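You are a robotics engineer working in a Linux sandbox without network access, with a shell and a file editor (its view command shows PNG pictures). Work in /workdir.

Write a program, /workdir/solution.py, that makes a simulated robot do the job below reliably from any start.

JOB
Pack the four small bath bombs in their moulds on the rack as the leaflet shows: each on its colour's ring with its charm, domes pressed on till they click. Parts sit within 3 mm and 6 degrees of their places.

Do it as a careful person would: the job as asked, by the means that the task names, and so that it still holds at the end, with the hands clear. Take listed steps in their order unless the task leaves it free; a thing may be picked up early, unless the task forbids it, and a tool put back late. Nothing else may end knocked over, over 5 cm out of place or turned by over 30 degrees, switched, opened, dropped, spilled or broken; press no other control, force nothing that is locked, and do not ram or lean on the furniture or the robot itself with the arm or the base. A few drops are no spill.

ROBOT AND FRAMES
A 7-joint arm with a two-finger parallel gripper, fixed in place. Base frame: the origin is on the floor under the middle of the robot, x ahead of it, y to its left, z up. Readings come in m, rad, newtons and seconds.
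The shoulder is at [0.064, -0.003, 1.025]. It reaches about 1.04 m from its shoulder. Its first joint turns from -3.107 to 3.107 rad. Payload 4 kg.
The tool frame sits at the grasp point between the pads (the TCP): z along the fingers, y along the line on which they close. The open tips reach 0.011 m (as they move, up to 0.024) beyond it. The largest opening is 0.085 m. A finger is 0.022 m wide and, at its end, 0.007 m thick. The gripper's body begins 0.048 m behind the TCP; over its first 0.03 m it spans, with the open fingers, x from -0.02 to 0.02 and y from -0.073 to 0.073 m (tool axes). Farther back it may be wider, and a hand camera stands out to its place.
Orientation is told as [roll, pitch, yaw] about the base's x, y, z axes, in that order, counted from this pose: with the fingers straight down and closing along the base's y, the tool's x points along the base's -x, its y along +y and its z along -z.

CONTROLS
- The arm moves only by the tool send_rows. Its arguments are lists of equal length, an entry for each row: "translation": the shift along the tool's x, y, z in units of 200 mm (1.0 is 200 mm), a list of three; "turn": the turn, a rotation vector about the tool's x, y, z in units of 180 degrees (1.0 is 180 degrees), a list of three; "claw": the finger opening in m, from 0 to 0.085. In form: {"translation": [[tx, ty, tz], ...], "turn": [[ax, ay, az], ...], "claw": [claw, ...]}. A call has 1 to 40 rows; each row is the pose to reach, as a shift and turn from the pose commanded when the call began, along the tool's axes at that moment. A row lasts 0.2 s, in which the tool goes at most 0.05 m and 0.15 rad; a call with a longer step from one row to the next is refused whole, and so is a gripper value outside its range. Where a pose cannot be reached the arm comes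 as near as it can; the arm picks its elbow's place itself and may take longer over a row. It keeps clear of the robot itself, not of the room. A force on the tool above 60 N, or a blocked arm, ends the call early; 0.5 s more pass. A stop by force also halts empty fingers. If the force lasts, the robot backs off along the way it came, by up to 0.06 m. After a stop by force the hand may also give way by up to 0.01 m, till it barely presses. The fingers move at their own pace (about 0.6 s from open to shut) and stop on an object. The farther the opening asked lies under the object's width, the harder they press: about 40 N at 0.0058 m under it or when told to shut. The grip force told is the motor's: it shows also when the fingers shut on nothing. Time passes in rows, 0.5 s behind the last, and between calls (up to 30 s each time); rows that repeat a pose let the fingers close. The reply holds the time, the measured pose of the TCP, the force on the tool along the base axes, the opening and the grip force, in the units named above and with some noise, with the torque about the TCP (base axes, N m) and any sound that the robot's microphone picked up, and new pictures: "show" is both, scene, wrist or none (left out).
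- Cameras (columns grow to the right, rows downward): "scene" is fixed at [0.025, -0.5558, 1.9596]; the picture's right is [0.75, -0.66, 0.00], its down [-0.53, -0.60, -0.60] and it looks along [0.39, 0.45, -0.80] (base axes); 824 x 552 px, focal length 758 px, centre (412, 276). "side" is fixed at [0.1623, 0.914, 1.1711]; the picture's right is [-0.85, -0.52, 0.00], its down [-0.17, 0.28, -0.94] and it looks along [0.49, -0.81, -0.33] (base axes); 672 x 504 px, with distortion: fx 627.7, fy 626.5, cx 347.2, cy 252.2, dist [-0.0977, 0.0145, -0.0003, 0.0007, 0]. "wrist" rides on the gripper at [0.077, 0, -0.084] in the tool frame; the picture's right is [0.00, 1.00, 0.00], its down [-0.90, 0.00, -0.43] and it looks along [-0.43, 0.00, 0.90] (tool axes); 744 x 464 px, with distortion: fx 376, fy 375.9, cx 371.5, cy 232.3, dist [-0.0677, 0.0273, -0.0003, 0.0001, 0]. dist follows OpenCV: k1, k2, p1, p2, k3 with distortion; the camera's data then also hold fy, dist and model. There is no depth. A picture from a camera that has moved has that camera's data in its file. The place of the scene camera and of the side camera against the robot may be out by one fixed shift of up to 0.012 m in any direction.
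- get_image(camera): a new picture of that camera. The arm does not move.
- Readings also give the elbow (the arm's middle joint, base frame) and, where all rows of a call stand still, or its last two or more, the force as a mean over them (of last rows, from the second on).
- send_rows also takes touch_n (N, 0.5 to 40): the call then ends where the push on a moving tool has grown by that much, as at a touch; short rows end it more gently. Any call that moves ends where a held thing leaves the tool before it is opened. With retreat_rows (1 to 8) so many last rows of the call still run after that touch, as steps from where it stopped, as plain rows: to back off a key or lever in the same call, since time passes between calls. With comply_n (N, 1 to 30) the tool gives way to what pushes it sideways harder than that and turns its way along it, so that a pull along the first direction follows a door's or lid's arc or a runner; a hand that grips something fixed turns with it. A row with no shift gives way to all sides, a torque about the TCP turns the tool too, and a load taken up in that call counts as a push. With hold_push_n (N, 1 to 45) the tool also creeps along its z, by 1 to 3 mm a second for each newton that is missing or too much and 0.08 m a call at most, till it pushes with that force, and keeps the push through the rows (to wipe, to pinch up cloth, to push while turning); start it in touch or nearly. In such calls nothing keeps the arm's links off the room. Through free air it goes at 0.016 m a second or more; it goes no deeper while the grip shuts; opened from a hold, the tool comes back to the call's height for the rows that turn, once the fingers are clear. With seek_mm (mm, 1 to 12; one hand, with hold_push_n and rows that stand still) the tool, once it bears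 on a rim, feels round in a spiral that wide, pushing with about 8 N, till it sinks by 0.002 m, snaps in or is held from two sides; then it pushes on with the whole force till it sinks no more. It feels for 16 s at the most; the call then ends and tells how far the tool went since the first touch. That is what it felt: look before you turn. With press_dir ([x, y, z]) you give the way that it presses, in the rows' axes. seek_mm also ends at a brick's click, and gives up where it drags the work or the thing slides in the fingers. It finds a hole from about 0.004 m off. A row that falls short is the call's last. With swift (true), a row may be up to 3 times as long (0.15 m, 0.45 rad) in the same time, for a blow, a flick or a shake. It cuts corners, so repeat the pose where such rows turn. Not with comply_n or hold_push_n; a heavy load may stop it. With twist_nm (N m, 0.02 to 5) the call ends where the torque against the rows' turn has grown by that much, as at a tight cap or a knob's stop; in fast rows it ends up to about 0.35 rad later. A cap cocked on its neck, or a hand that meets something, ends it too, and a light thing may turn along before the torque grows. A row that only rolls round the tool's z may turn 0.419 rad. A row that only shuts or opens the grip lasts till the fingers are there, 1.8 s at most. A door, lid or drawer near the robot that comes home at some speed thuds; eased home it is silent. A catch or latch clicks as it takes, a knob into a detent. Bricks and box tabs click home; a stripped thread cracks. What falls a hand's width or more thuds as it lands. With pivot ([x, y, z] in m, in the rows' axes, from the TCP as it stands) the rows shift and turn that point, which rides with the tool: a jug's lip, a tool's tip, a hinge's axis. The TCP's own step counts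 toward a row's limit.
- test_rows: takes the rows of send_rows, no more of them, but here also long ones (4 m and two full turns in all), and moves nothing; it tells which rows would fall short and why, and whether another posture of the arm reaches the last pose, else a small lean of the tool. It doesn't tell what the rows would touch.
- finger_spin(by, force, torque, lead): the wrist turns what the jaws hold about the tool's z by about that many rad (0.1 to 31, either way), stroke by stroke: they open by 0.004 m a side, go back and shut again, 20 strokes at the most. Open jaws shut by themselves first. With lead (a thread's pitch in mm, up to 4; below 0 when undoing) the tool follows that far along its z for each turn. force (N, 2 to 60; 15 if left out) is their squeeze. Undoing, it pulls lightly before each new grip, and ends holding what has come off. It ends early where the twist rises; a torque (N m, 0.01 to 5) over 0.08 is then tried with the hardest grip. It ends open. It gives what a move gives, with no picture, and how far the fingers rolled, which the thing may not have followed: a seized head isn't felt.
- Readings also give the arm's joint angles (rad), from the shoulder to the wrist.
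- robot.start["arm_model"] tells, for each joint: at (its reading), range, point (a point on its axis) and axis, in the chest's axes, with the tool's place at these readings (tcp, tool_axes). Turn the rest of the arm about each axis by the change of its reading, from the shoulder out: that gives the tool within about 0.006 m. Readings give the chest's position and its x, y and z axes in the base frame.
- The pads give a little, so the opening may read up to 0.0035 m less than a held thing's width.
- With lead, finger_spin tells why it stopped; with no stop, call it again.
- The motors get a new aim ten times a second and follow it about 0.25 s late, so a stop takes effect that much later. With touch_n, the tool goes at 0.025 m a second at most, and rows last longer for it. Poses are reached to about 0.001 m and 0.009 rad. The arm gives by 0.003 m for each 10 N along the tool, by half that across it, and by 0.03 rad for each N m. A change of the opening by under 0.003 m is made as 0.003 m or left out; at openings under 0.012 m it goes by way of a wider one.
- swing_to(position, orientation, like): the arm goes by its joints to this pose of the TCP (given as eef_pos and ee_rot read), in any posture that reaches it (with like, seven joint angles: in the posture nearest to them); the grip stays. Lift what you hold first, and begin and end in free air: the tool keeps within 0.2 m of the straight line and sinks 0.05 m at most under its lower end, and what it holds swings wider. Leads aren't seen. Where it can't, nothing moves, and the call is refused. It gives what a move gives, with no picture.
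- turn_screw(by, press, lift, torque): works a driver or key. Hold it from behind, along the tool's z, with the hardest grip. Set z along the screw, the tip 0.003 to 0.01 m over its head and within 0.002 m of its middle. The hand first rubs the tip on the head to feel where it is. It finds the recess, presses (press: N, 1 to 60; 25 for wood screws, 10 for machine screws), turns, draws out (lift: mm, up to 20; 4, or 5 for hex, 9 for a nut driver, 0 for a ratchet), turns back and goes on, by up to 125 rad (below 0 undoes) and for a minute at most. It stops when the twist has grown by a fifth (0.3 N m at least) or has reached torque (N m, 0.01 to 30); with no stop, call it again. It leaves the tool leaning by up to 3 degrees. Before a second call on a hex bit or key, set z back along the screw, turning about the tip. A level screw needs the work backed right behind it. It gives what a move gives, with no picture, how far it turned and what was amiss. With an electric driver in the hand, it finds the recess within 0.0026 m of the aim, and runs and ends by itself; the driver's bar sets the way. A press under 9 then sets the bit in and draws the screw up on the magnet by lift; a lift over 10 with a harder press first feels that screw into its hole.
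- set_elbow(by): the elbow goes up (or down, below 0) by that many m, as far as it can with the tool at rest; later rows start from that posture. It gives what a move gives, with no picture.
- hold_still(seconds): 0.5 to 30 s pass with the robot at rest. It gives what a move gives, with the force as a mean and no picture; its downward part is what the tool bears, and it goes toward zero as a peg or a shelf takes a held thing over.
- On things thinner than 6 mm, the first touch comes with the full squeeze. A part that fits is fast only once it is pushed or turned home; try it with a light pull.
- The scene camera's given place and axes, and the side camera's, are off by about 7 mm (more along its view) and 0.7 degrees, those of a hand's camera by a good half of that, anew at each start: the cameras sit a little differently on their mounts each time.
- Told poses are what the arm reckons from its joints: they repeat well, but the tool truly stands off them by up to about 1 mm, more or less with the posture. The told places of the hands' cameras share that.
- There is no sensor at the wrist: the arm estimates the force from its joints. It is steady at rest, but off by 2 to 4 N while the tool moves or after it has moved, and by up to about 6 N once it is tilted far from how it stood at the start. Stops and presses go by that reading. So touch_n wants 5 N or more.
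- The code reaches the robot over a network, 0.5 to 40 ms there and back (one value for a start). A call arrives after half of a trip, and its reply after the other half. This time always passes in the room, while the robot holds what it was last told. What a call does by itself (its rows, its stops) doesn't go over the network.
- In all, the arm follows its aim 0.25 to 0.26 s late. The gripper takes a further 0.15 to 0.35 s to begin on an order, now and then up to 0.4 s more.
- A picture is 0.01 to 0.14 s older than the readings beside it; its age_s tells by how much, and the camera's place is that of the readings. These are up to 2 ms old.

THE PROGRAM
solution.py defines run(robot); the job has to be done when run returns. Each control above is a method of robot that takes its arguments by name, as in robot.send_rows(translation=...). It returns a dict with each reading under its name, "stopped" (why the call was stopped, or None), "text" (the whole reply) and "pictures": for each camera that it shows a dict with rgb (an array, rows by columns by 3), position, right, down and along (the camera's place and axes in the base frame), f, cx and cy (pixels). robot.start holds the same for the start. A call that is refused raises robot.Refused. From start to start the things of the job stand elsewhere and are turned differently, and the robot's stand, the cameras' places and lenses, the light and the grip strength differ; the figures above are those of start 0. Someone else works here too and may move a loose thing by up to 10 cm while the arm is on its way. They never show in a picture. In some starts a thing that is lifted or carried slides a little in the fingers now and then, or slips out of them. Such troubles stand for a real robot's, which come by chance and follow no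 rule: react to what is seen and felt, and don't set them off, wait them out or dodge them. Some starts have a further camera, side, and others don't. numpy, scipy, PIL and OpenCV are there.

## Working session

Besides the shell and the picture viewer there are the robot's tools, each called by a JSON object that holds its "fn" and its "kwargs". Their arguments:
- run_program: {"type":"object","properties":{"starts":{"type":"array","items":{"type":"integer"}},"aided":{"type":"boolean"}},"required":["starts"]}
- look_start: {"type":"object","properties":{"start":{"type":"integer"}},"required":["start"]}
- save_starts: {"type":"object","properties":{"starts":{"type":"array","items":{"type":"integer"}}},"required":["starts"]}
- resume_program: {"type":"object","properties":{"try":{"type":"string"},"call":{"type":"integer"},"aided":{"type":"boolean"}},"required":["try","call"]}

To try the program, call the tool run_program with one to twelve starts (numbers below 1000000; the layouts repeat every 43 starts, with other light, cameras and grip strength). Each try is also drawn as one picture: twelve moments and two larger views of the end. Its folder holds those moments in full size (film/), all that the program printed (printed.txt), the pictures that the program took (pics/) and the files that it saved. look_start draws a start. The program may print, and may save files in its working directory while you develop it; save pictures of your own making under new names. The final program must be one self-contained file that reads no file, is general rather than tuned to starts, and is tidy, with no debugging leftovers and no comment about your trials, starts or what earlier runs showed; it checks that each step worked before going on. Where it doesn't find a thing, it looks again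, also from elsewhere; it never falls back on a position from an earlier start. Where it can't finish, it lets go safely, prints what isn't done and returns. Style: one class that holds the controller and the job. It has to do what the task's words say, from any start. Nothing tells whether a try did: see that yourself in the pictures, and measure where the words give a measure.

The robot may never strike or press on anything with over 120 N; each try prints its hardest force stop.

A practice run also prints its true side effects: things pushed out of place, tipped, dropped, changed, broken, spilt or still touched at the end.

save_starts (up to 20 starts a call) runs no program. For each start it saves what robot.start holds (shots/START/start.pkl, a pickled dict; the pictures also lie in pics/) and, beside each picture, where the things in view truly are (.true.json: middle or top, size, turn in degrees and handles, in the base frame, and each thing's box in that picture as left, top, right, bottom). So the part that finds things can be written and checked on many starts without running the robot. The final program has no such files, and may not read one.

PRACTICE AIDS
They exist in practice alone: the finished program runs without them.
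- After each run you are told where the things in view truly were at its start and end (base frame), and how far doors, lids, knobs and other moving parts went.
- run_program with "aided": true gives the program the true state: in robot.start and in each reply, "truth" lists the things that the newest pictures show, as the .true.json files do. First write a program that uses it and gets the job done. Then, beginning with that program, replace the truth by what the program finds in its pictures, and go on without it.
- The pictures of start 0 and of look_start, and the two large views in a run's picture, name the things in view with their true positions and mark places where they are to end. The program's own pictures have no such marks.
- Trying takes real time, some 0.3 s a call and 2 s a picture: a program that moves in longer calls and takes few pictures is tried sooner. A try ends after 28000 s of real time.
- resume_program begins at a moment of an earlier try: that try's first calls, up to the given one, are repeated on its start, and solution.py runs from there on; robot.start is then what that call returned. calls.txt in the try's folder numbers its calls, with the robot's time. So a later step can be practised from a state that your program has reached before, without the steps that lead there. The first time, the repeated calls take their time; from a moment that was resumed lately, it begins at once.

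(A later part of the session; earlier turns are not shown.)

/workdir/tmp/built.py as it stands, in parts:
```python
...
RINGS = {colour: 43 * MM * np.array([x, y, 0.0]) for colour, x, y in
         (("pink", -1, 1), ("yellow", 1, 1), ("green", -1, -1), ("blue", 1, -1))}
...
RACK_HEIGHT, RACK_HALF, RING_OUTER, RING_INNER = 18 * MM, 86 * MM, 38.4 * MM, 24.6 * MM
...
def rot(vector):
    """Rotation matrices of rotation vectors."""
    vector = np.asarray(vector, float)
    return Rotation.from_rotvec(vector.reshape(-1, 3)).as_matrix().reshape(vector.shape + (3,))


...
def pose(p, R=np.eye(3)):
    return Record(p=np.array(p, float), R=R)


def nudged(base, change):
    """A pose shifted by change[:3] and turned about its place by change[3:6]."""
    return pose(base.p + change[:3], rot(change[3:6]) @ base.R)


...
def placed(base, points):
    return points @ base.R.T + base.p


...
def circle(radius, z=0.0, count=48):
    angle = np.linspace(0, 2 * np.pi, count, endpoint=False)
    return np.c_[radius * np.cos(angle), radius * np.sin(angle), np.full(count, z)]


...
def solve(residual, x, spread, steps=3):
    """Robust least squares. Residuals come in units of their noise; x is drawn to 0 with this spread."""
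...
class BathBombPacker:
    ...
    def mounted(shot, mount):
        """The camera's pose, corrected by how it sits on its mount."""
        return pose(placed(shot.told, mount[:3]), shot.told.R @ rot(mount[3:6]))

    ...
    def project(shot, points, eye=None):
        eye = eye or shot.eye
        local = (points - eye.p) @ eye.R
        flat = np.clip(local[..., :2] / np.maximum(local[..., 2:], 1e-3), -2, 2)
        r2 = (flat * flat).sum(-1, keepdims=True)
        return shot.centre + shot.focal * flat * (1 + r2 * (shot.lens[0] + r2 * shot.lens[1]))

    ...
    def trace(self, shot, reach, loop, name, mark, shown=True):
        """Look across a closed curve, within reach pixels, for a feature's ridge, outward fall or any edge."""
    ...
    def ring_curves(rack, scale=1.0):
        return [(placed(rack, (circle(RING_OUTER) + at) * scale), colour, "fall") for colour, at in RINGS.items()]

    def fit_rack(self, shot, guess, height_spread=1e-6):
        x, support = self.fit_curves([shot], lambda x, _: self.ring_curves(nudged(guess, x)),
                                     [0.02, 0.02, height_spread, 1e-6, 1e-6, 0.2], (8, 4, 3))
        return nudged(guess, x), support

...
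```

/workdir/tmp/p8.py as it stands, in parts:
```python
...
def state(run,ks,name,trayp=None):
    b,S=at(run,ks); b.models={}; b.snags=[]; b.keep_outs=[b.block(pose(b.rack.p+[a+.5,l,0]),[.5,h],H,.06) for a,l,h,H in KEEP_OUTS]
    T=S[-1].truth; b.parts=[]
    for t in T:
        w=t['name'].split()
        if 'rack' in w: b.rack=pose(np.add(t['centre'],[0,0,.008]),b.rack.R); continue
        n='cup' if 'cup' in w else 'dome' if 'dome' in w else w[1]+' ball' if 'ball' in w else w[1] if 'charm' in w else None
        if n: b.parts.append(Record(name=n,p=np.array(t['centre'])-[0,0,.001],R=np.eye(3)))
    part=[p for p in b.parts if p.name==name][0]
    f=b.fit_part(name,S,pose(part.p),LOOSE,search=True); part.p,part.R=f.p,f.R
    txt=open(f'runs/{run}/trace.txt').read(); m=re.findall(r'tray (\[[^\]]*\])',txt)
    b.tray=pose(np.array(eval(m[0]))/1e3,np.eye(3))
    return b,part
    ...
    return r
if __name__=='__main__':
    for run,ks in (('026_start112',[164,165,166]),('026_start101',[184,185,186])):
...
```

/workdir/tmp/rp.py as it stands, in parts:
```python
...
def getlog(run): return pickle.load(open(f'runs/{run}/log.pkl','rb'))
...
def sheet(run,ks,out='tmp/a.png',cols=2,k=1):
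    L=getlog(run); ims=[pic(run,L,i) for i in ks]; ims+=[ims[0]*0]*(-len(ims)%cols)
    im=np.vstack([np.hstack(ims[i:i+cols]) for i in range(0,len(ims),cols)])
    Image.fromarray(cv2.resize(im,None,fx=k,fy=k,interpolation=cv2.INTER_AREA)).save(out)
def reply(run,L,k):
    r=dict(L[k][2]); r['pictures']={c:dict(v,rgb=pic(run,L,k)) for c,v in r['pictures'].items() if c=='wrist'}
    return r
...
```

```bash
cd /workdir; sed -n 1,150p runs/027_start119/trace.txt | cut -c1-170 | grep -v "guarded free" | head -120
```

```text
  0     0   home
  5    12   rack True [-0.6,-1.5,0.0]
  6    15   rack True [-4.5,-6.0,0.0]
  7    20   rack True [-10.9,10.0,0.0]
  8    24   rack True [13.6,7.9,0.0]
  8    24   mount 5 0.98 [1.5,-2.8,-11.4,0.3,-4.4,4.2]
  8    24   mount 5 0.98 [1.5,-2.8,-11.4,0.3,-4.4,4.2]
  9    30   rack True [-1.2,1.4,-0.0]
 11    34     guarded TOUCH [-0.4,-0.2,9.0] [ 1.5 -0.1  2.1]
 11    34   feel -3.0 [-0.4,-0.2,-3.0] lean 0 [ 1.5 -0.1  2.1]
 11    34   mount 5 0.91 [1.3,-4.5,-8.7,-1.8,-4.3,4.7]
 12    36 rack [705.9,49.6,757.1] -90.4 table 739.1 mount [1.3,-4.5,-8.7,-1.8,-4.3,4.7] white [221. 194. 174.] leaflet [760.5,252.5,790.8]
 14    46 stock [650.9,-250.4,739.1] tray None
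 14    46       cup [620.7,-284.7,758.8] t1.3 | err [1.7,-0.7,0.8] t0
 14    46       cup [620.3,-370.6,758.9] t1.8 | err [1.3,0.4,0.9] t0
 14    46       cup [596.2,-190.2,758.5] t2.2 | err [2.2,-2.2,0.5] t0
 14    46       dome [706.1,-372.1,770.9] t2.9 | err [1.1,-88.1,1.9] t0
 14    46       dome [707.5,-112.1,770.2] t0.6 | err [2.5,-2.1,1.2] t0
 14    46       dome [706.7,-285.6,770.8] t2.8 | err [1.7,-1.6,1.8] t0
 14    46       dome [707.5,-198.7,770.1] t2.4 | err [2.5,-1.7,1.1] t0
 14    46       cup [622.2,-111.5,757.7] t3.8 | err [3.2,-1.5,-0.3] t0
 16    58 stock [625.9,339.6,739.1] tray [636.8,311.1,749.1]
 16    58       blue ball [663.9,346.9,765.1] t0.6 | err [2.9,-0.1,-1.9] t0
 16    58       yellow ball [664.3,422.0,765.3] t1.3 | err [3.3,1.0,-1.7] t0
 16    58       pink ball [663.3,273.0,764.0] t1.0 | err [2.3,-0.0,-3.0] t0
 16    58       green ball [663.3,198.5,763.5] t0.3 | err [2.3,-0.5,-3.5] t0
 16    58       fish [577.1,221.7,759.6] t171.5 y-54 | err [0.1,0.7,4.6] t9 y144
 16    58       flower [596.9,276.7,752.4] t1.1 y29 | err [1.9,0.7,-3.6] t0 y-90
 16    58       heart [577.5,433.0,757.6] t12.9 y-126 | err [3.5,1.0,-1.4] t13 y-125
 16    58       star [666.5,528.4,754.6] t173.1 y-91 | err [4.5,2.4,6.6] t0 y133
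 16    58 BRING cup pink
 18    69   inspect True 2 cup [621.1,-111.0,757.0] t0.6 | err [2.1,-1.0,-1.0] t0 support=0.94 agreement=0.68 sure=1.00 n0
 18    69   plan cost 0.3 w 57.0 spare 14.0 lean 1->0 seated True lift 0.0 cpu 0.2
 20    74   at grasp True [-0.0,0.6,0.0] support=1.00 agreement=1.00 sure=1.00 n0 cup [621.1,-111.0,757.0] t0.6 | err [2.1,-1.0,-1.0] t0
 21    76     claw 51.5 56.3 17.3
 22    84   rack True [0.9,-0.5,-0.0]
 22    84   in hand [0.0,0.0,0.0] 0.0 none cup [750.0,92.5,800.2] t0.4 | err [2.0,-0.5,0.2] t1
 24    88   set down True [0.5,-0.2,1.0]
 25    90     claw 66.0 65.6 0.1
 27    94   rack True [0.7,-0.7,-0.0]
 28    97   inspect True 2 cup [751.7,90.3,764.4] t0.8 | err [2.7,-2.7,-0.6] t0 support=0.67 agreement=0.64 sure=1.00 n0
 28    97   misplacement cup 0.4 [0.9,-0.8,0.2] 0.8
 28    97 BRING cup yellow
 30   104   inspect True 2 cup [595.7,-191.4,756.9] t0.7 | err [1.7,-3.4,-1.1] t0 support=1.00 agreement=0.97 sure=1.00 n0
 30   104   plan cost 0.1 w 57.0 spare 14.0 lean 1->0 seated True lift 0.0 cpu 0.2
 32   111   at grasp True [0.6,1.9,-0.6] support=0.83 agreement=0.81 sure=1.00 n0 cup [595.7,-191.4,756.9] t0.7 | err [1.7,-3.4,-1.1] t0
 33   112     claw 51.5 57.3 20.3
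 34   117   in hand [0.0,0.0,0.0] 0.0 none cup [750.4,5.3,801.9] t0.2 | err [0.4,-1.7,-1.1] t0
 36   121     guarded TOUCH [-0.5,-0.4,5.6] [0.3 0.3 0.5]
 36   121   set down False [-0.5,-0.4,4.1]
 37   122   in hand [0.0,0.0,0.0] 0.0 none cup [749.9,5.6,802.2] t0.1 | err [-0.1,-1.4,-0.8] t0
 41   128     guarded TOUCH [-0.2,-0.6,6.0] [ 2.1 -0.9 -0.5]
 41   128   set down False [-0.1,-0.6,4.5]
 42   130   in hand [0.0,0.0,0.0] 0.0 none cup [749.8,5.5,802.3] t0.2 | err [0.8,-1.5,-0.7] t0
 44   134     guarded TOUCH [0.0,0.0,8.0] [1.7 0.4 1. ]
 44   134   set down False [-0.0,-0.0,6.5]
 45   136   in hand [0.0,0.0,0.0] 0.0 none cup [750.0,4.8,801.8] t0.1 | err [0.0,-2.2,-1.2] t1
 48   140     guarded TOUCH [-0.2,-1.2,6.1] [-0.3 -1.3  2.3]
 48   140   set down False [-0.2,-1.2,4.6]
 49   142   in hand [0.0,0.0,0.0] 0.0 none cup [750.2,6.5,801.8] t0.1 | err [0.2,-1.5,-1.2] t2
 51   146   set down True [0.4,-0.2,-0.1]
 52   148     claw 66.3 66.4 0.1
 54   152   rack True [0.6,-0.7,0.0]
 55   156   fallen None none cpu 6.7
 56   166   fallen None none cpu 9.5
 57   178   fallen None none cpu 14.2
 57   178   inspect False 4 cup [749.5,4.2,764.0] t0.4 | err [0.5,-2.8,-1.0] t0 none
 59   198   inspect True 2 cup [750.8,4.1,764.6] t0.7 | err [1.8,-2.9,-0.4] t0 support=0.68 agreement=0.60 sure=1.00 n0
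 59   198   misplacement cup 0.35 [0.9,-0.3,0.5] 0.7
 59   198 BRING cup green
 61   204   inspect True 2 cup [620.5,-286.7,757.3] t0.9 | err [1.5,-2.7,-0.7] t0 support=0.99 agreement=0.80 sure=1.00 n0
 61   204   plan cost 0.1 w 57.0 spare 14.0 lean 1->0 seated True lift 0.0 cpu 0.2
 63   210   at grasp True [0.5,1.4,-0.7] support=0.68 agreement=0.68 sure=1.00 n0 cup [620.5,-286.7,757.3] t0.9 | err [1.5,-2.7,-0.7] t0
 64   212     claw 51.5 56.3 17.1
 65   216   in hand [0.0,0.0,0.0] 0.0 none cup [665.2,90.5,802.7] t0.2 | err [0.2,-1.5,0.7] t1
 67   220     guarded TOUCH [-0.9,-0.4,7.6] [1.2 0.1 2.5]
 67   220   set down False [-1.0,-0.3,6.1]
 68   222   in hand [0.0,0.0,0.0] 0.0 none cup [664.6,91.9,802.7] t0.1 | err [-0.4,-1.1,0.7] t2
 72   227     guarded TOUCH [-0.9,0.0,7.6] [ 2.2 -0.1  1.3]
 72   227   set down False [-0.9,0.1,6.1]
 73   229   in hand [0.0,0.0,0.0] 0.0 none cup [664.3,91.5,801.8] t0.4 | err [0.3,-1.5,0.8] t2
 75   233     guarded TOUCH [-0.1,-0.1,9.1] [-0.6 -0.6  0.4]
 75   233   set down False [-0.0,-0.1,7.6]
 76   234   in hand [0.0,0.0,0.0] 0.0 none cup [664.0,91.4,802.4] t0.1 | err [-0.0,-1.6,1.4] t5
 80   240     guarded TOUCH [-0.1,-0.4,8.0] [ 0.  -2.2  2.4]
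 80   240   set down False [-0.2,-0.4,6.5]
 81   242   in hand [0.0,0.0,0.0] 0.0 none cup [664.2,92.1,802.0] t0.2 | err [0.2,-1.9,1.0] t8
 83   246     guarded TOUCH [-0.2,-0.3,6.6] [ 0.1 -0.2  1.5]
 83   246   set down False [-0.1,-0.2,5.1]
 84   248   in hand [0.0,0.0,0.0] 0.0 none cup [664.0,91.7,802.1] t0.2 | err [-0.0,-2.3,1.1] t8
 88   253     guarded TOUCH [-0.8,0.7,7.4] [ 0.4 -0.5  1.9]
 88   253   set down False [-0.9,0.8,5.9]
 89   257   in hand [0.0,0.0,0.0] 0.0 none cup [618.6,-287.4,796.7] t1.0 | err [1.6,-3.4,0.7] t8
 93   263     guarded TOUCH [0.6,-0.3,5.1] [0.4 1.7 1.2]
 93   263   set down False [0.5,-0.2,3.6]
 94   264     claw 66.0 65.9 0.1
 97   272   inspect True 2 cup [618.9,-284.6,757.6] t1.1 | err [0.9,-2.6,-0.4] t0 support=0.99 agreement=0.55 sure=1.00 n0
 97   272   plan cost 0.2 w 57.0 spare 14.0 lean 1->0 seated True lift 0.0 cpu 0.2
 99   278   at grasp True [1.2,0.7,-1.3] support=0.68 agreement=0.72 sure=1.00 n0 cup [618.9,-284.6,757.6] t1.1 | err [0.9,-2.6,-0.4] t0
100   280     claw 51.5 55.7 16.7
101   284   in hand [0.0,0.0,0.0] 0.0 none cup [662.8,92.2,802.8] t0.1 | err [0.8,-0.8,-0.2] t1
103   288   set down True [-0.4,0.3,0.7]
104   289     claw 66.0 65.9 0.1
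107   298   inspect True 2 cup [664.7,90.7,764.2] t0.6 | err [2.7,-1.3,-0.8] t0 support=0.87 agreement=0.66 sure=1.00 n0
107   298   misplacement cup 0.32 [0.9,-0.3,0.1] 0.6
107   298 BRING cup blue
109   306   inspect True 2 cup [620.3,-371.9,755.5] t1.9 | err [1.3,-0.9,-2.5] t0 support=1.00 agreement=0.80 sure=1.00 n0
109   306   plan cost 0.1 w 57.0 spare 14.0 lean 2->0 seated True lift 0.0 cpu 0.2
111   312   at grasp True [-0.9,-0.7,1.4] support=0.80 agreement=0.77 sure=1.00 n0 cup [620.3,-371.9,755.5] t1.9 | err [1.3,-0.9,-2.5] t0
112   313     claw 51.5 56.3 16.7
113   317   rack True [0.9,1.7,0.0]
113   317   in hand [0.0,0.0,0.0] 0.0 none cup [662.0,5.1,801.0] t0.2 | err [3.0,-0.9,-3.0] t1
```

```bash
cd /workdir; cat src/2_vision.py; cat tmp/c1.py
```

```text
    # ------------------------------------------------------------------ pictures

    def develop(self, picture):
        """Turn a wrist picture into a shot: the image, its camera, and where the fingers hide it."""
        u, _, vt = np.linalg.svd(np.array([picture["right"], picture["down"], picture["along"]]).T)
        shot = Record(raw=picture["rgb"], told=pose(picture["position"], u @ vt), maps={},
                      focal=np.array([picture["f"], picture.get("fy", picture["f"])]),
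                      centre=np.array([picture["cx"], picture["cy"]]),
                      lens=np.array(picture.get("dist", np.zeros(5)), float))
        shot.eye = self.mounted(shot, self.mount)
        along = shot.eye.R[:, 2]
        shot.middle = shot.eye.p + along * (self.table - shot.eye.p[2]) / min(along[2], -0.3)
        shot.free = np.zeros(shot.raw.shape[:2], np.float32)
        shot.free[4:-4, 4:-4] = 1
        half, tip = self.width / 2, self.tip(self.width)
        for side in (-1, 1):
            pad = combinations([-0.012, 0.012], [half - 0.001, half + 0.009], [tip + 0.001, tip - 0.05])
            link = combinations([-0.02, 0.02], [half + 0.004, half + 0.02], [tip - 0.03, tip - 0.07])
            knuckle = combinations([-0.02, 0.02], [0.08], [-0.04, -0.06])
            for corners in (pad, np.vstack([link, knuckle])):
                pixels = self.project(shot, placed(self.tool, corners * [1, side, 1]))
                cv2.fillConvexPoly(shot.free, cv2.convexHull(pixels.round().astype(np.int32)), 0)
        return shot

    @staticmethod
    def mounted(shot, mount):
        """The camera's pose, corrected by how it sits on its mount."""
        return pose(placed(shot.told, mount[:3]), shot.told.R @ rot(mount[3:6]))

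    @staticmethod
    def project(shot, points, eye=None):
        eye = eye or shot.eye
        local = (points - eye.p) @ eye.R
        flat = np.clip(local[..., :2] / np.maximum(local[..., 2:], 1e-3), -2, 2)
        r2 = (flat * flat).sum(-1, keepdims=True)
        return shot.centre + shot.focal * flat * (1 + r2 * (shot.lens[0] + r2 * shot.lens[1]))

    @staticmethod
    def rays(shot, pixels):
        flat = bent = (pixels - shot.centre) / shot.focal
        for _ in range(5):
            r2 = (flat * flat).sum(-1, keepdims=True)
            flat = bent / (1 + r2 * (shot.lens[0] + r2 * shot.lens[1]))
        return unit(np.concatenate([flat, np.ones_like(r2)], -1)) @ shot.eye.R.T

    def feature(self, shot, name):
        """A map of the picture: a colour's likelihood, a ring's chroma, paleness, brightness or bright lines."""
        if name in shot.maps:
            return shot.maps[name]
        if name == "rgb":
            result = cv2.GaussianBlur(shot.raw / self.white.astype(np.float32), (0, 0), 0.9)
        elif name == "hsv":
            result = cv2.cvtColor(self.feature(shot, "rgb"), cv2.COLOR_RGB2HSV)
        elif name == "contrast":
            result = np.log(self.feature(shot, "rgb") + 0.1)
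        elif name == "dark":
            result = -self.feature(shot, "contrast").mean(2)
        elif name == "pale":
            result = self.feature(shot, "contrast").min(2)
        elif name == "lines":
            tops = cv2.morphologyEx(self.feature(shot, "pale"), cv2.MORPH_TOPHAT, np.ones((7, 7)))
            result = cv2.GaussianBlur(ramp(tops, 0.03, 0.15), (0, 0), 1.0)
        elif name == "broad lines":
            result = cv2.GaussianBlur(cv2.dilate(self.feature(shot, "lines"), np.ones((5, 5))), (0, 0), 1.5)
        elif name in RINGS:
            rgb = self.feature(shot, "rgb")
            pure = cv2.cvtColor(np.float32([[[COLOURS[name + " ring"][0] % 360, 1, 1]]]), cv2.COLOR_HSV2RGB)[0, 0]
            result = rgb @ unit(pure - pure.mean()) / (cv2.blur(rgb.max(2), (25, 25)) + 0.05)
        else:
            result = self.likeness(self.feature(shot, "hsv"), *COLOURS[name])
        shot.maps[name] = result.astype(np.float32)
        return shot.maps[name]

    @staticmethod
    def likeness(hsv, hue, tolerance, least, most):
        h, s, v = cv2.split(hsv)
        return (ramp(abs(wrap(h - hue, 360)), tolerance + 3, tolerance - 3) * ramp(v, 0.04, 0.1)
                * ramp(s, least - 0.07, least + 0.07) * ramp(s, most + 0.07, most - 0.07))

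    def vote(self, shot, name, spots, points):
        """For a template of points put at each spot: the feature's mean there, and the share in view."""
        pixels = self.project(shot, spots[:, None] + points)
        free = sample(shot.free, pixels)
        return (sample(self.feature(shot, name), pixels) * free).sum(1) / (free.sum(1) + 1e-6), free.mean(1)

    def trace(self, shot, reach, loop, name, mark, shown=True):
        """Look across a closed curve, within reach pixels, for a feature's ridge, outward fall or any edge."""
        pixels = self.project(shot, loop)
        along = np.roll(pixels, -1, 0) - np.roll(pixels, 1, 0)
        normal = unit(along[:, ::-1] * [1, -1])
        zoom = max(0.17 / np.linalg.norm(loop[0] - shot.eye.p), 1.0)
        normal *= zoom * np.sign((normal * (pixels - pixels.mean(0))).sum())
        offsets = np.arange(-reach - 3, reach + 3.1, 0.5)
        across = pixels[:, None] + offsets[:, None] * normal[:, None]
        profile = sample(self.feature(shot, name), across)
        if mark == "ridge":
            answer = 2.5 * (profile[:, 6:-6] - np.maximum(profile[:, :-12], profile[:, 12:]))
        elif mark == "fall":
            answer = profile[:, 3:-9] - profile[:, 9:-3]
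        else:
            answer = np.linalg.norm(profile[:, 3:-9] - profile[:, 9:-3], axis=2)
        offsets = offsets[6:-6]
        best = offsets[(answer * (1 - 0.5 * (offsets / reach) ** 2)).argmax(1)]
        answer = answer * (abs(offsets - best[:, None]) <= 2.5)
        strength = answer.max(1)
        weight = np.maximum(answer - strength[:, None] / 2, 1e-9)
        shift = weight @ offsets / weight.sum(1)
        free = shown & (sample(shot.free, across).min(1) > 0.5)
        return Record(pixels=pixels + shift[:, None] * normal, normal=normal / zoom ** 2, free=free,
                      strength=strength, found=free & (strength > 0.07))

    def fit_curves(self, shots, curves, spread, reaches, start=0.0, eye=lambda shot, x: shot.eye):
        """Fit a model's curves to the shots; curves(x, shot) lists (loop, feature, mark).

        Gives the change x of the model, and the share of the curves in view that the pictures bear out.
        """
        def misses(x):
            loops = [(shot, curve[0]) for shot in shots for curve in curves(x, shot)]
            return np.concatenate([((self.project(shot, loop, eye(shot, x)) - t.pixels) * t.normal).sum(1)[t.found]
                                   for (shot, loop), t in zip(loops, traces)])

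        x = np.zeros(len(spread)) + start
        for reach in reaches:
            traces = [self.trace(Record(**{**vars(shot), "eye": eye(shot, x)}), reach, *curve)
                      for shot in shots for curve in curves(x, shot)]
            x = solve(lambda y: misses(y) / max(0.7, reach / 4), x, np.asarray(spread))
        free = np.concatenate([t.free for t in traces])
        return x, (abs(misses(x)) < 1.0).sum() / max(free.sum(), 0.4 * len(free))

    # ------------------------------------------------------------------ rack, tray and leaflet

    def spot_rack(self, shot, heights):
        """Search a picture for the four rings lying level at one of these heights."""
        step, best = 4 * MM, Record(score=0.45, pose=None)
        for z in heights:
            span = np.arange(-0.3, 0.3, step)
            spots = combinations(shot.middle[0] + span, shot.middle[1] + span, [z])
            maps = {}
            for colour in RINGS:
                ring = self.vote(shot, colour + " ring", spots, circle(34 * MM, count=12))[0]
                beyond = self.vote(shot, colour + " ring", spots, circle(43 * MM, count=12))[0]
                maps[colour] = (ring - beyond).reshape(len(span), -1).astype(np.float32)
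            for yaw in np.arange(0, 360, 3) * DEG:
                R, total = rot(UP * yaw), 0
                for colour, votes in maps.items():
                    dx, dy, _ = R @ RINGS[colour] / step
                    total = total + cv2.warpAffine(votes, np.array([[1, 0, -dy], [0, 1, -dx]]), votes.shape) / 4
                if total.max() > best.score:
                    best = Record(score=total.max(), pose=pose(spots[total.argmax()], R))
        return best.pose

    @staticmethod
    def ring_curves(rack, scale=1.0):
        return [(placed(rack, (circle(RING_OUTER) + at) * scale), colour, "fall") for colour, at in RINGS.items()]

    def fit_rack(self, shot, guess, height_spread=1e-6):
        x, support = self.fit_curves([shot], lambda x, _: self.ring_curves(nudged(guess, x)),
                                     [0.02, 0.02, height_spread, 1e-6, 1e-6, 0.2], (8, 4, 3))
        return nudged(guess, x), support

    def fit_mount(self, shots, rack, height_spread):
        """Find how the camera sits on its mount from several pictures of the rings."""
        x, support = self.fit_curves(shots, lambda x, _: self.ring_curves(nudged(rack, x)),
                                     [0.02, 0.02, height_spread, 1e-5, 1e-5, 0.2] + [0.006] * 3 + [0.01] * 3,
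                                     (16, 12, 8, 4, 3), eye=lambda shot, x: self.mounted(shot, self.mount + x[6:]))
        self.mount = self.mount + x[6:]
        for shot in shots:
            shot.eye = self.mounted(shot, self.mount)
        return nudged(rack, x), support

    def balance_white(self, shots, rack):
        """Take white from the bare spots of the rack's face, if possible from those that are not overexposed."""
        across, values = np.array([-78, -4, 4, 78]) * MM, []
        for shot in shots:
            pixels = self.project(shot, placed(rack, combinations(across, across, [0])))
            values += list(sample(shot.raw, pixels)[sample(shot.free, pixels) > 0.5])
            shot.maps.clear()
        clear = [value for value in values if value.max() < 250]
        self.white = np.median(clear if len(clear) > 4 else values + [self.white], 0)

    @staticmethod
    def tray_outline(margin=0.0):
        edge = circle(1.0, count=160)[:, :2] * TRAY_HALF
        edge = edge / abs(edge / TRAY_HALF).max(1, keepdims=True)
        core = np.clip(edge, TRAY_CORNER - TRAY_HALF, TRAY_HALF - TRAY_CORNER)
        return np.c_[core + unit(edge - core) * (TRAY_CORNER + margin), np.zeros(len(edge))]

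    def fit_tray(self, shot, guess):
        x, support = self.fit_curves(
            [shot], lambda x, _: [(placed(nudged(guess, x), self.tray_outline()), "pale", "fall")],
            [0.01, 0.01, 1e-5, 1e-5, 1e-5, 0.1], (10, 5, 3))
        return nudged(guess, x) if support > 0.4 else None

    def spot_tray(self, shot):
        """Search a picture for the white tray that holds the balls and charms."""
        spots = self.floor_spots(shot.middle, 0.2, 8 * MM, [self.table + TRAY_RIM])
        inner, outer = self.tray_outline(-7 * MM)[::5], self.tray_outline(7 * MM)[::5]
        best = Record(score=0.5, pose=None)
        for yaw in np.arange(-30, 31, 3) * DEG:
            R = rot(UP * yaw)
            inside, share = self.vote(shot, "pale", spots, inner @ R.T)
            score = (inside - self.vote(shot, "pale", spots, outer @ R.T)[0]) * np.minimum(share / 0.8, 1)
            if score.max() > best.score:
                best = Record(score=score.max(), pose=pose(spots[score.argmax()], R))
        return best.pose and self.fit_tray(shot, best.pose)

    def spot_leaflet(self, shot):
        """Search a picture for the leaflet's panel of four rings; its z axis points out of the face."""
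        R = rot(UP * -90 * DEG) @ rot([90 * DEG - LEAFLET_LEAN, 0, 0])
        spots = self.floor_spots(shot.middle, 0.35, 4 * MM, [self.table + PANEL_HEIGHT])
        score = 0
        for colour, at in RINGS.items():
            points = (circle(34 * MM, count=10) + at) * PANEL_SCALE @ R.T
            score = score + np.prod(self.vote(shot, colour + " ring", spots, points), 0) ** 0.5
        sight = spots - shot.eye.p
        score[self.on_rack(spots + sight * (self.rack.p[2] - spots[:, 2:]) / sight[:, 2:], 0.0)] = 0
        for _ in range(5):
            guess = pose(spots[score.argmax()], R)
            x, support = self.fit_curves([shot], lambda x, _: self.ring_curves(nudged(guess, x), PANEL_SCALE),
                                         [0.02, 0.02, 1e-5, 1e-5, 1e-5, 0.2], (6, 4, 3))
            if support > 0.6:
                return nudged(guess, x)
            score[np.linalg.norm(spots - guess.p, axis=1) < 15 * MM] = 0
        return None

    def behind_leaflet(self, shot, spots):
        if self.leaflet is None:
            return np.zeros(len(spots), bool)
        eye, local = (shot.eye.p - self.leaflet.p) @ self.leaflet.R, (spots - self.leaflet.p) @ self.leaflet.R
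        on_face = eye + (local - eye) * eye[2] / (eye[2] - local[:, 2:])
        return (local[:, 2] < 0) & (abs(on_face[:, :2] - LEAFLET_MIDDLE) < LEAFLET_HALF).all(1)

    @staticmethod
    def floor_spots(middle, radius, step, heights):
        span = np.arange(-radius, radius, step)
        spots = combinations(span, span, heights)
        return spots[np.hypot(spots[:, 0], spots[:, 1]) < radius] + middle * [1, 1, 0]

from tmp.t11 import *
import glob,re,sys
def scatter(b,S,mount,rack):
    P=[]
    for s in S:
        s.eye=b.mounted(s,mount); f,sup=b.fit_rack(s,rack); P.append([*f.p[:2]*1e3,heading(rack.R.T@f.R)/DEG,sup])
    P=np.array(P); return np.round([np.linalg.norm(P[:,:2].std(0)),np.linalg.norm(P[:,:2]-P[:,:2].mean(0),axis=1).max(),P[:,2].std(),P[:,3].mean()],2).tolist()
for run in [r.split('/')[-1] for g in sys.argv[1:] for r in sorted(glob.glob('runs/'+g))]:
    L=getlog(run); t=open(f'runs/{run}/'+('trace.txt' if run>='025' else 'printed.txt')).read()
    k0=int(re.search(r'^ *(\d+) +\d+ rack \[',t,re.M)[1]); n=re.findall(r'mount (\d+) ',t)
    ks=[int(m) for m in re.findall(r'^ *(\d+) +\d+ +(?:in hand|inspect True \d \w+ ball|inspect True \d cup)',t,re.M)]
    ks=sorted({j for k in ks for j in (k,k-1) if 'wrist' in (L[j][2].get('pictures') or {})})
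    b,S=at(run,ks); G=[]
    for s in S:
        f,sup=b.fit_rack(s,b.rack)
        if sup>.6 and np.linalg.norm(f.p-b.rack.p)<.006: G.append(s)
        else: s.maps.clear()
        if len(G)>=20: break
    if len(G)<8: print(run,'few'); continue
    m0=b.mount.copy(); a=scatter(b,G,m0,b.rack); r,sup=b.fit_mount(G,b.rack,.1*MM)
    print(run,n,len(G),a,scatter(b,G,b.mount,r),np.round((b.mount-m0)*1e3,1))
```

```bash
cd /workdir; python - <<'E'
from tmp.rp import *
run='027_start119'
L=getlog(run)
for k in (4,5,6,7,8,9,22,27,28): 
    c=L[k][2]['pictures']['wrist']; print(k,L[k][0],{a:(np.round(b,4).tolist() if not isinstance(b,str) else b) for a,b in c.items() if a in('f','fy','cx','cy','dist','age_s','model')},[ (t['centre'],t['yaw']) for t in L[k][2]['truth'] if 'rack' in t['name']])
sheet(run,[5,6,7,8],cols=2)
E
```

```text
4 send_rows {'f': 376.0, 'cx': 371.5, 'cy': 232.3, 'fy': 375.9, 'dist': [-0.0677, 0.0273, -0.0003, 0.0001, 0.0], 'model': 'radial', 'age_s': 0.125} [([0.705, 0.05, 0.749], -90.0)]
5 send_rows {'f': 376.0, 'cx': 371.5, 'cy': 232.3, 'fy': 375.9, 'dist': [-0.0677, 0.0273, -0.0003, 0.0001, 0.0], 'model': 'radial', 'age_s': 0.101} [([0.705, 0.05, 0.749], -90.0)]
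6 send_rows {'f': 376.0, 'cx': 371.5, 'cy': 232.3, 'fy': 375.9, 'dist': [-0.0677, 0.0273, -0.0003, 0.0001, 0.0], 'model': 'radial', 'age_s': 0.122} [([0.705, 0.05, 0.749], -90.0)]
7 send_rows {'f': 376.0, 'cx': 371.5, 'cy': 232.3, 'fy': 375.9, 'dist': [-0.0677, 0.0273, -0.0003, 0.0001, 0.0], 'model': 'radial', 'age_s': 0.129} [([0.705, 0.05, 0.749], -90.0)]
8 send_rows {'f': 376.0, 'cx': 371.5, 'cy': 232.3, 'fy': 375.9, 'dist': [-0.0677, 0.0273, -0.0003, 0.0001, 0.0], 'model': 'radial', 'age_s': 0.109} [([0.705, 0.05, 0.749], -90.0)]
9 send_rows {'f': 376.0, 'cx': 371.5, 'cy': 232.3, 'fy': 375.9, 'dist': [-0.0677, 0.0273, -0.0003, 0.0001, 0.0], 'model': 'radial', 'age_s': 0.107} [([0.705, 0.05, 0.749], -90.0)]
22 send_rows {'f': 376.0, 'cx': 371.5, 'cy': 232.3, 'fy': 375.9, 'dist': [-0.0677, 0.0273, -0.0003, 0.0001, 0.0], 'model': 'radial', 'age_s': 0.097} [([0.705, 0.05, 0.749], -90.0)]
27 send_rows {'f': 376.0, 'cx': 371.5, 'cy': 232.3, 'fy': 375.9, 'dist': [-0.0677, 0.0273, -0.0003, 0.0001, 0.0], 'model': 'radial', 'age_s': 0.13} [([0.705, 0.05, 0.749], -90.0)]
28 send_rows {'f': 376.0, 'cx': 371.5, 'cy': 232.3, 'fy': 375.9, 'dist': [-0.0677, 0.0273, -0.0003, 0.0001, 0.0], 'model': 'radial', 'age_s': 0.125} [([0.705, 0.05, 0.749], -90.0)]
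```

View /workdir/tmp/a.png

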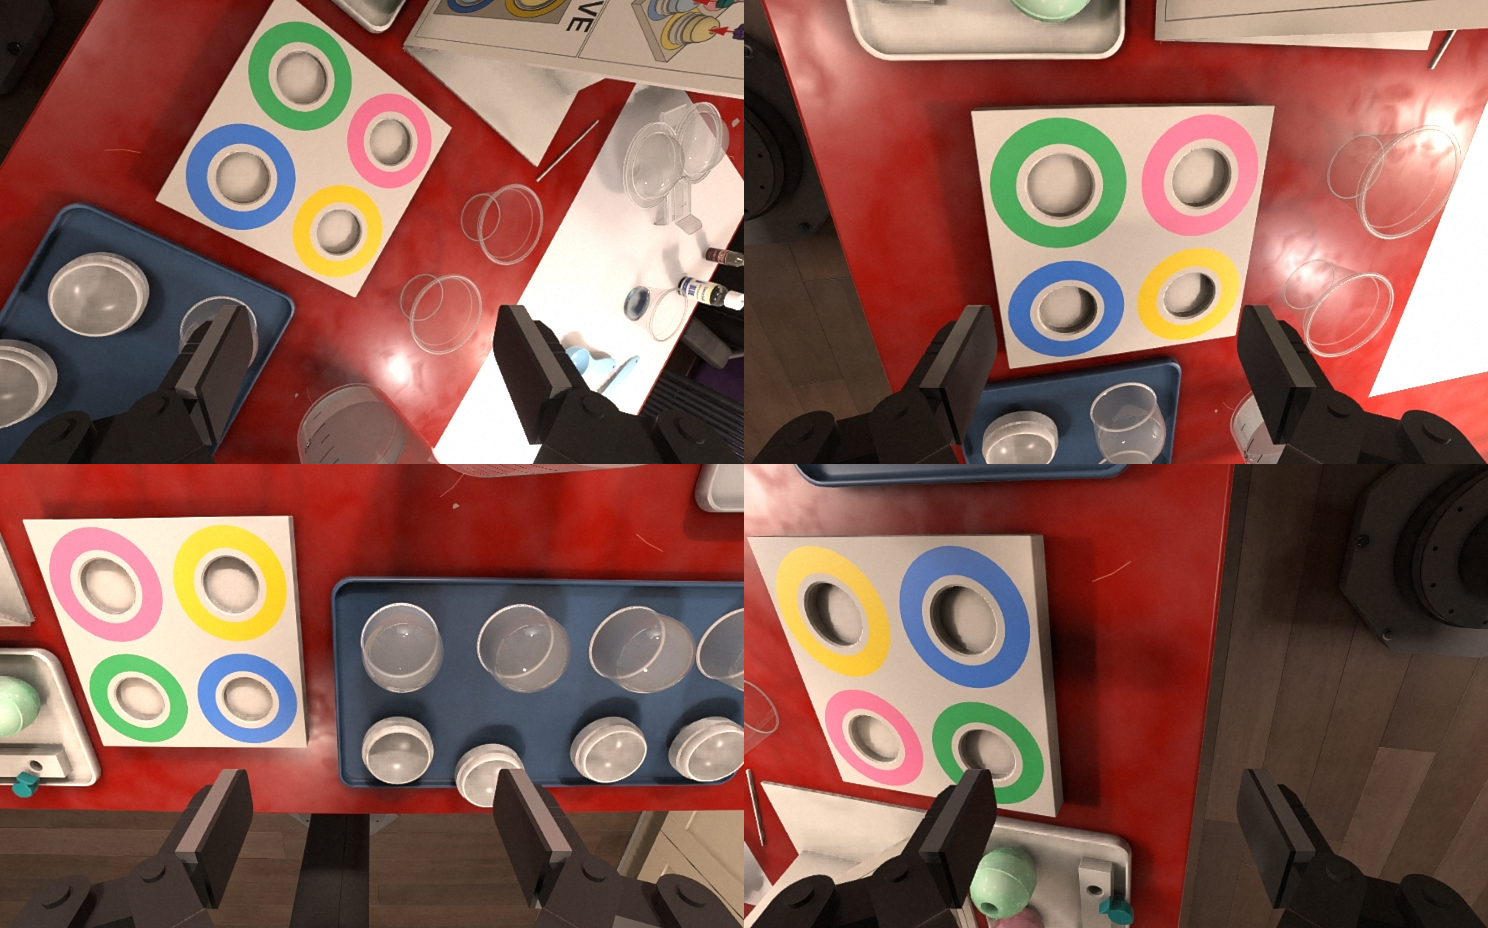

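```bash
cd /workdir; python -m tmp.c1 '027_*' 026_start119 2>&1 | tail; cat > tmp/c2.py <<'E'
# does a free focal length / lens term explain the rest?
from tmp.t11 import *
import glob,re,sys
def views(run,n=22):
    L=getlog(run); t=open(f'runs/{run}/trace.txt').read()
    k0=int(re.search(r'^ *(\d+) +\d+ rack \[',t,re.M)[1])
    ks=[k for k in range(1,140) if 'wrist' in (L[k][2].get('pictures') or {})]
    b,_=at(run,[]); G=[]
    for k in ks:
        s=dev(b,reply(run,L,k)); s.k=k
        f,sup=b.fit_rack(s,b.rack)
        if sup>.6 and np.linalg.norm(f.p-b.rack.p)<.006: G.append(s)
        if len(G)>=n: break
    return b,G,k0
def bundle(b,G,extra,hs):
    m0=b.mount.copy(); rack=b.rack; x=np.zeros(17)
    spread=np.array([.02,.02,hs,1e-5,1e-5,.2]+[.01]*3+[.02]*3+extra)
    def cam(s,x): return Record(**{**vars(s),'eye':b.mounted(s,m0+x[6:12]),'focal':s.focal*(1+x[12]),'centre':s.centre+x[13:15]*376,'lens':s.lens+[x[15],0,0,0,0]})
    def curves(x): return [(placed(nudged(rack,x),circle(RING_OUTER+x[16])+a),c,'fall') for c,a in RINGS.items()]
    for reach in (8,4,3,3):
        T=[b.trace(cam(s,x),reach,*c) for s in G for c in curves(x)]
        def mis(y):
            return np.concatenate([((b.project(cs,c[0])-t.pixels)*t.normal).sum(1)[t.found] for (cs,c),t in zip([(cs,c) for cs in [cam(s,y) for s in G] for c in curves(y)],T)])
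        x=solve(lambda y:mis(y)/.7,x,spread)
    r=mis(x); return f'rms {np.sqrt(np.mean(np.minimum(r*r,4))):.3f} rack {np.round((rack.p+x[:3])*1e3,1)} mount {np.round((m0+x[6:12])*1e3,1)} f% {x[12]*100:.2f} c {np.round(x[13:15]*376,1)} k {x[15]:.4f} r {x[16]*1e3:.2f}'
if __name__=='__main__':
  for run in sys.argv[1:]:
    b,G,k0=views(run); print(run,[s.k for s in G],np.round(b.mount*1e3,1))
    o=1e-7
    for name,g in (('cal',[s for s in G if s.k<k0]),('all',G)):
        for e,hs in (([o]*5,.02),([o]*5,1e-4),([.03,o,o,o,o],.02),([.03,.03,.03,.03,o],.02),([.03,.03,.03,.03,.001],.02)):
            print(' ',name,len(g),bundle(b,g,e,hs))
E
python -m tmp.c2 027_start119 027_start64
```

```text
027_start101 ['5', '5', '5'] 20 [0.33, 0.78, 0.05, 0.81] [0.2, 0.35, 0.03, 0.84] [ 0.2  0.1  0.2 -0.5 -1.7  0.2]
027_start112 ['5', '5', '5'] 20 [0.26, 0.52, 0.03, 0.85] [0.17, 0.37, 0.04, 0.86] [-0.1 -0.3 -0.3 -2.1 -0.  -0.7]
027_start119 ['5', '5', '5'] 20 [0.67, 1.39, 0.07, 0.84] [0.35, 0.76, 0.07, 0.84] [-1.2 -0.4 -0.8 -1.2  4.8 -5.9]
027_start61 ['5', '5', '5'] 20 [0.27, 0.53, 0.02, 0.84] [0.19, 0.3, 0.02, 0.84] [ 0.1  0.1 -0.3 -1.  -0.4 -0.2]
027_start62 ['5', '5', '5'] 20 [0.29, 0.59, 0.04, 0.82] [0.18, 0.31, 0.03, 0.83] [-0.   0.3 -0.3  0.7  0.1 -1.9]
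027_start64 ['5', '5', '5'] 20 [0.28, 0.53, 0.04, 0.86] [0.16, 0.35, 0.03, 0.87] [ 0.4  0.7 -0.1  2.4 -1.8  0.6]
026_start119 ['3', '3'] 20 [1.67, 2.79, 0.09, 0.83] [0.45, 0.79, 0.08, 0.83] [  0.5  -1.8  -0.9  -2.1  -1.3 -12.1]
027_start119 [4, 5, 6, 7, 8, 9, 13, 14, 15, 17, 22, 27, 28, 34, 37, 42, 45, 49, 54, 55, 56, 57] [ 1.3 -4.5 -8.7 -1.8 -4.3  4.7]
  cal 6 rms 0.633 rack [706.9  48.7 759. ] mount [  0.2  -4.4 -10.6  -2.   -1.1   0.2] f% 0.00 c [ 0. -0.] k 0.0000 r -0.00
  cal 6 rms 0.706 rack [707.   48.9 757.5] mount [-0.1 -5.1 -9.2 -2.3 -0.9  0.4] f% 0.00 c [ 0. -0.] k 0.0000 r -0.00
  cal 6 rms 0.631 rack [706.9  48.7 759.1] mount [  0.2  -4.4 -10.9  -2.1  -1.1   0.2] f% 0.10 c [ 0. -0.] k 0.0000 r -0.00
  cal 6 rms 0.553 rack [706.9  48.6 759.3] mount [  0.5  -4.3 -10.1   9.5   0.9   0.2] f% -0.28 c [ 1.2 -4.5] k 0.0045 r -0.00
  cal 6 rms 0.529 rack [706.9  48.6 759.3] mount [ 0.6 -4.3 -9.8  9.1  1.1  0.1] f% -0.31 c [ 1.4 -4.4] k 0.0047 r -0.13
  all 22 rms 0.714 rack [707.   48.8 758.9] mount [ -0.1  -4.  -10.9  -0.4   0.6  -1.9] f% -0.00 c [ 0. -0.] k -0.0000 r 0.00
  all 22 rms 0.741 rack [707.1  48.9 757.8] mount [-0.2 -4.9 -9.9 -2.1  0.4 -2.2] f% -0.00 c [ 0. -0.] k -0.0000 r 0.00
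  all 22 rms 0.708 rack [707.   48.8 759. ] mount [ -0.2  -3.9 -10.6  -0.1   0.9  -1.9] f% -0.22 c [ 0. -0.] k -0.0000 r 0.00
  all 22 rms 0.697 rack [707.1  48.8 758.7] mount [  0.2  -4.2 -10.7   1.4   2.2  -1.5] f% 0.03 c [ 1.2 -1. ] k -0.0023 r 0.00
  all 22 rms 0.697 rack [707.1  48.8 758.7] mount [  0.2  -4.2 -10.7   1.4   2.2  -1.5] f% 0.03 c [ 1.2 -1. ] k -0.0023 r 0.00
027_start64 [4, 5, 6, 7, 8, 9, 17, 18, 22, 29, 30, 36, 42, 43, 49, 54, 55, 61, 66, 67, 68, 69] [ 1.1 -2.9  3.5 -0.4 -2.3  0.7]
  cal 6 rms 0.227 rack [665.9 -52.4 758.1] mount [ 1.2 -2.8  3.  -0.3 -2.5  0.6] f% 0.00 c [-0. -0.] k -0.0000 r -0.00
  cal 6 rms 0.233 rack [665.9 -52.4 757.8] mount [ 1.1 -2.9  3.4 -0.4 -2.4  0.5] f% 0.00 c [-0. -0.] k -0.0000 r -0.00
  cal 6 rms 0.222 rack [665.9 -52.4 758.1] mount [ 1.3 -2.8  2.7 -0.4 -2.7  0.7] f% 0.15 c [-0. -0.] k -0.0000 r -0.00
  cal 6 rms 0.180 rack [665.9 -52.5 758.2] mount [ 1.2 -2.8  2.5 -0.5 -6.6  1.1] f% 0.30 c [-1.7 -0.1] k 0.0004 r -0.00
  cal 6 rms 0.177 rack [665.9 -52.5 758.2] mount [ 1.2 -2.8  2.5 -0.6 -6.7  1.1] f% 0.31 c [-1.7 -0.1] k 0.0004 r -0.03
  all 22 rms 0.323 rack [665.9 -52.3 758.2] mount [ 1.4 -2.2  3.2  1.5 -3.2  1.2] f% -0.00 c [-0. -0.] k -0.0000 r 0.00
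  all 22 rms 0.326 rack [666.  -52.3 758. ] mount [ 1.4 -2.3  3.4  1.5 -3.2  1.2] f% -0.00 c [-0. -0.] k -0.0000 r 0.00
  all 22 rms 0.322 rack [665.9 -52.3 758.2] mount [ 1.3 -2.3  3.5  1.5 -3.   1.2] f% -0.18 c [-0. -0.] k -0.0000 r 0.00
  all 22 rms 0.304 rack [665.9 -52.3 758.2] mount [ 1.2 -2.3  3.6  3.1 -4.6  1.2] f% -0.19 c [-0.9 -0.8] k -0.0000 r 0.00
  all 22 rms 0.302 rack [665.9 -52.3 758.2] mount [ 1.2 -2.3  3.6  3.1 -4.6  1.2] f% -0.21 c [-0.9 -0.8] k -0.0001 r 0.02
```

```bash
cd /workdir; cat > tmp/c3.py <<'E'
# joint offsets or picture age?
from tmp.c2 import *
def chain(model,q):
    "axes and points of joints at readings q (chest frame)"
    R=np.eye(3); t=np.zeros(3); out=[]
    for j,qq in zip(model['joints'],q):
        a=R@np.array(j['axis']); p=R@np.array(j['point'])+t; out.append((a,p))
        Q=rot(a*(qq-j['at'])); R=Q@R; t=Q@(t-p)+p
    return out
def bundle2(b,G,L,sj,hs=.02):
    m0=b.mount.copy(); rack=b.rack; x=np.zeros(19)
    spread=np.array([.02,.02,hs,1e-5,1e-5,.2]+[.01]*3+[.02]*3+list(sj))
    for s in G:
        r=L[s.k][2]; q=r['joint angles']; ch=chain(L[0][2]['arm_model'],q); s.ch=[(a,p+np.array(r['chest position'])) for a,p in ch]
    def cam(s,x):
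        e=b.mounted(s,m0+x[6:12]); w=sum(a*d for (a,p),d in zip(s.ch,x[12:])); v=sum(np.cross(a,e.p-p)*d for (a,p),d in zip(s.ch,x[12:]))
        return Record(**{**vars(s),'eye':pose(e.p+v,rot(w)@e.R)})
    def curves(x): return b.ring_curves(nudged(rack,x))
    for reach in (8,4,3,3):
        T=[b.trace(cam(s,x),reach,*c) for s in G for c in curves(x)]
        def mis(y):
            return np.concatenate([((b.project(cs,c[0])-t.pixels)*t.normal).sum(1)[t.found] for (cs,c),t in zip([(cs,c) for cs in [cam(s,y) for s in G] for c in curves(y)],T)])
        x=solve(lambda y:mis(y)/.7,x,spread)
    r=mis(x); return f'rms {np.sqrt(np.mean(np.minimum(r*r,4))):.3f} rack {np.round((rack.p+x[:3])*1e3,1)} mount {np.round((m0+x[6:12])*1e3,1)} joints {np.round(x[12:]*1e3,1)}'
if __name__=='__main__':
  for run in sys.argv[1:]:
    b,G,k0=views(run); L=getlog(run); print(run, 'age',np.mean([L[s.k][2]['pictures']['wrist']['age_s'] for s in G]))
    for name,g in (('cal',[s for s in G if s.k<k0]),('all',G)):
        for e in (1e-7,.002,.01): print(' ',name,len(g),bundle2(b,g,L,[e]*7))
E
python - <<'E'
from tmp.rp import *
L=getlog('027_start119'); print(L[0][2].keys()); print(L[0][2]['arm_model']); print(L[5][2]['text'][:900])
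E
```

```text
dict_keys(['stopped', 'text', 'time', 'eef_pos', 'ee_rot', 'ft_force', 'moment', 'width', 'grasp_force', 'joint angles', 'elbow', 'chest position', 'chest axes', 'truth', 'pictures', 'arm_model'])
{'at': [-0.21852, 0.35256, -0.84893, 1.63188, 0.27, 1.28002, 2.4583], 'range': [[-3.05433, 3.05433], [-2.19911, 2.19911], [-3.05433, 3.05433], [0.03491, 2.53073], [-3.05433, 3.05433], [-2.04204, 2.04204], [-3.05433, 3.05433]], 'point': [[0.06, 0.0, -0.1284], [0.0588, -0.0052, 0.0], [0.1284, -0.0272, 0.1974], [0.1958, -0.0379, 0.3965], [0.3479, 0.0926, 0.3388], [0.4268, 0.1565, 0.3086], [0.4265, 0.1573, 0.1411]], 'axis': [[0.0, 0.0, 1.0], [0.2168, 0.9762, 0.0], [-0.3371, 0.0749, -0.9385], [-0.5444, 0.7977, 0.2592], [-0.746, -0.6018, 0.2851], [-0.627, 0.779, 0.0037], [0.0011, -0.0039, 1.0]], 'slides': [False, False, False, False, False, False, False], 'tcp': [0.4263, 0.1579, -0.0009], 'tool_axes': [[-1.0, 0.0056, 0.0011], [0.0056, 1.0, 0.0039], [-0.0011, 0.0039, -1.0]]}
time: 12.0
eef_pos: [0.7075, -0.0176, 0.9464]
ee_rot: [0.4, 0.216, -0.918]
ft_force: [0.5, -1.4, 0.2]
mean force: [0.31, -1.62, 0.23]
moment: [-0.01, 0.32, 0.0]
width: 0.0851
grasp_force: 0.1
joint angles: [-0.255, 0.81, -0.044, 1.054, -0.44, 1.208, 2.55]
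elbow: [0.3531, -0.0822, 1.3151]
joints allow a turn about the tool's z of: [5.934, -1.222]
chest position: [-0.0001, -0.0, 1.0248]
chest axes: [[1.0, 0.0, 0.0], [0.0, 1.0, 0.0], [0.0, 0.0, 1.0]]
```

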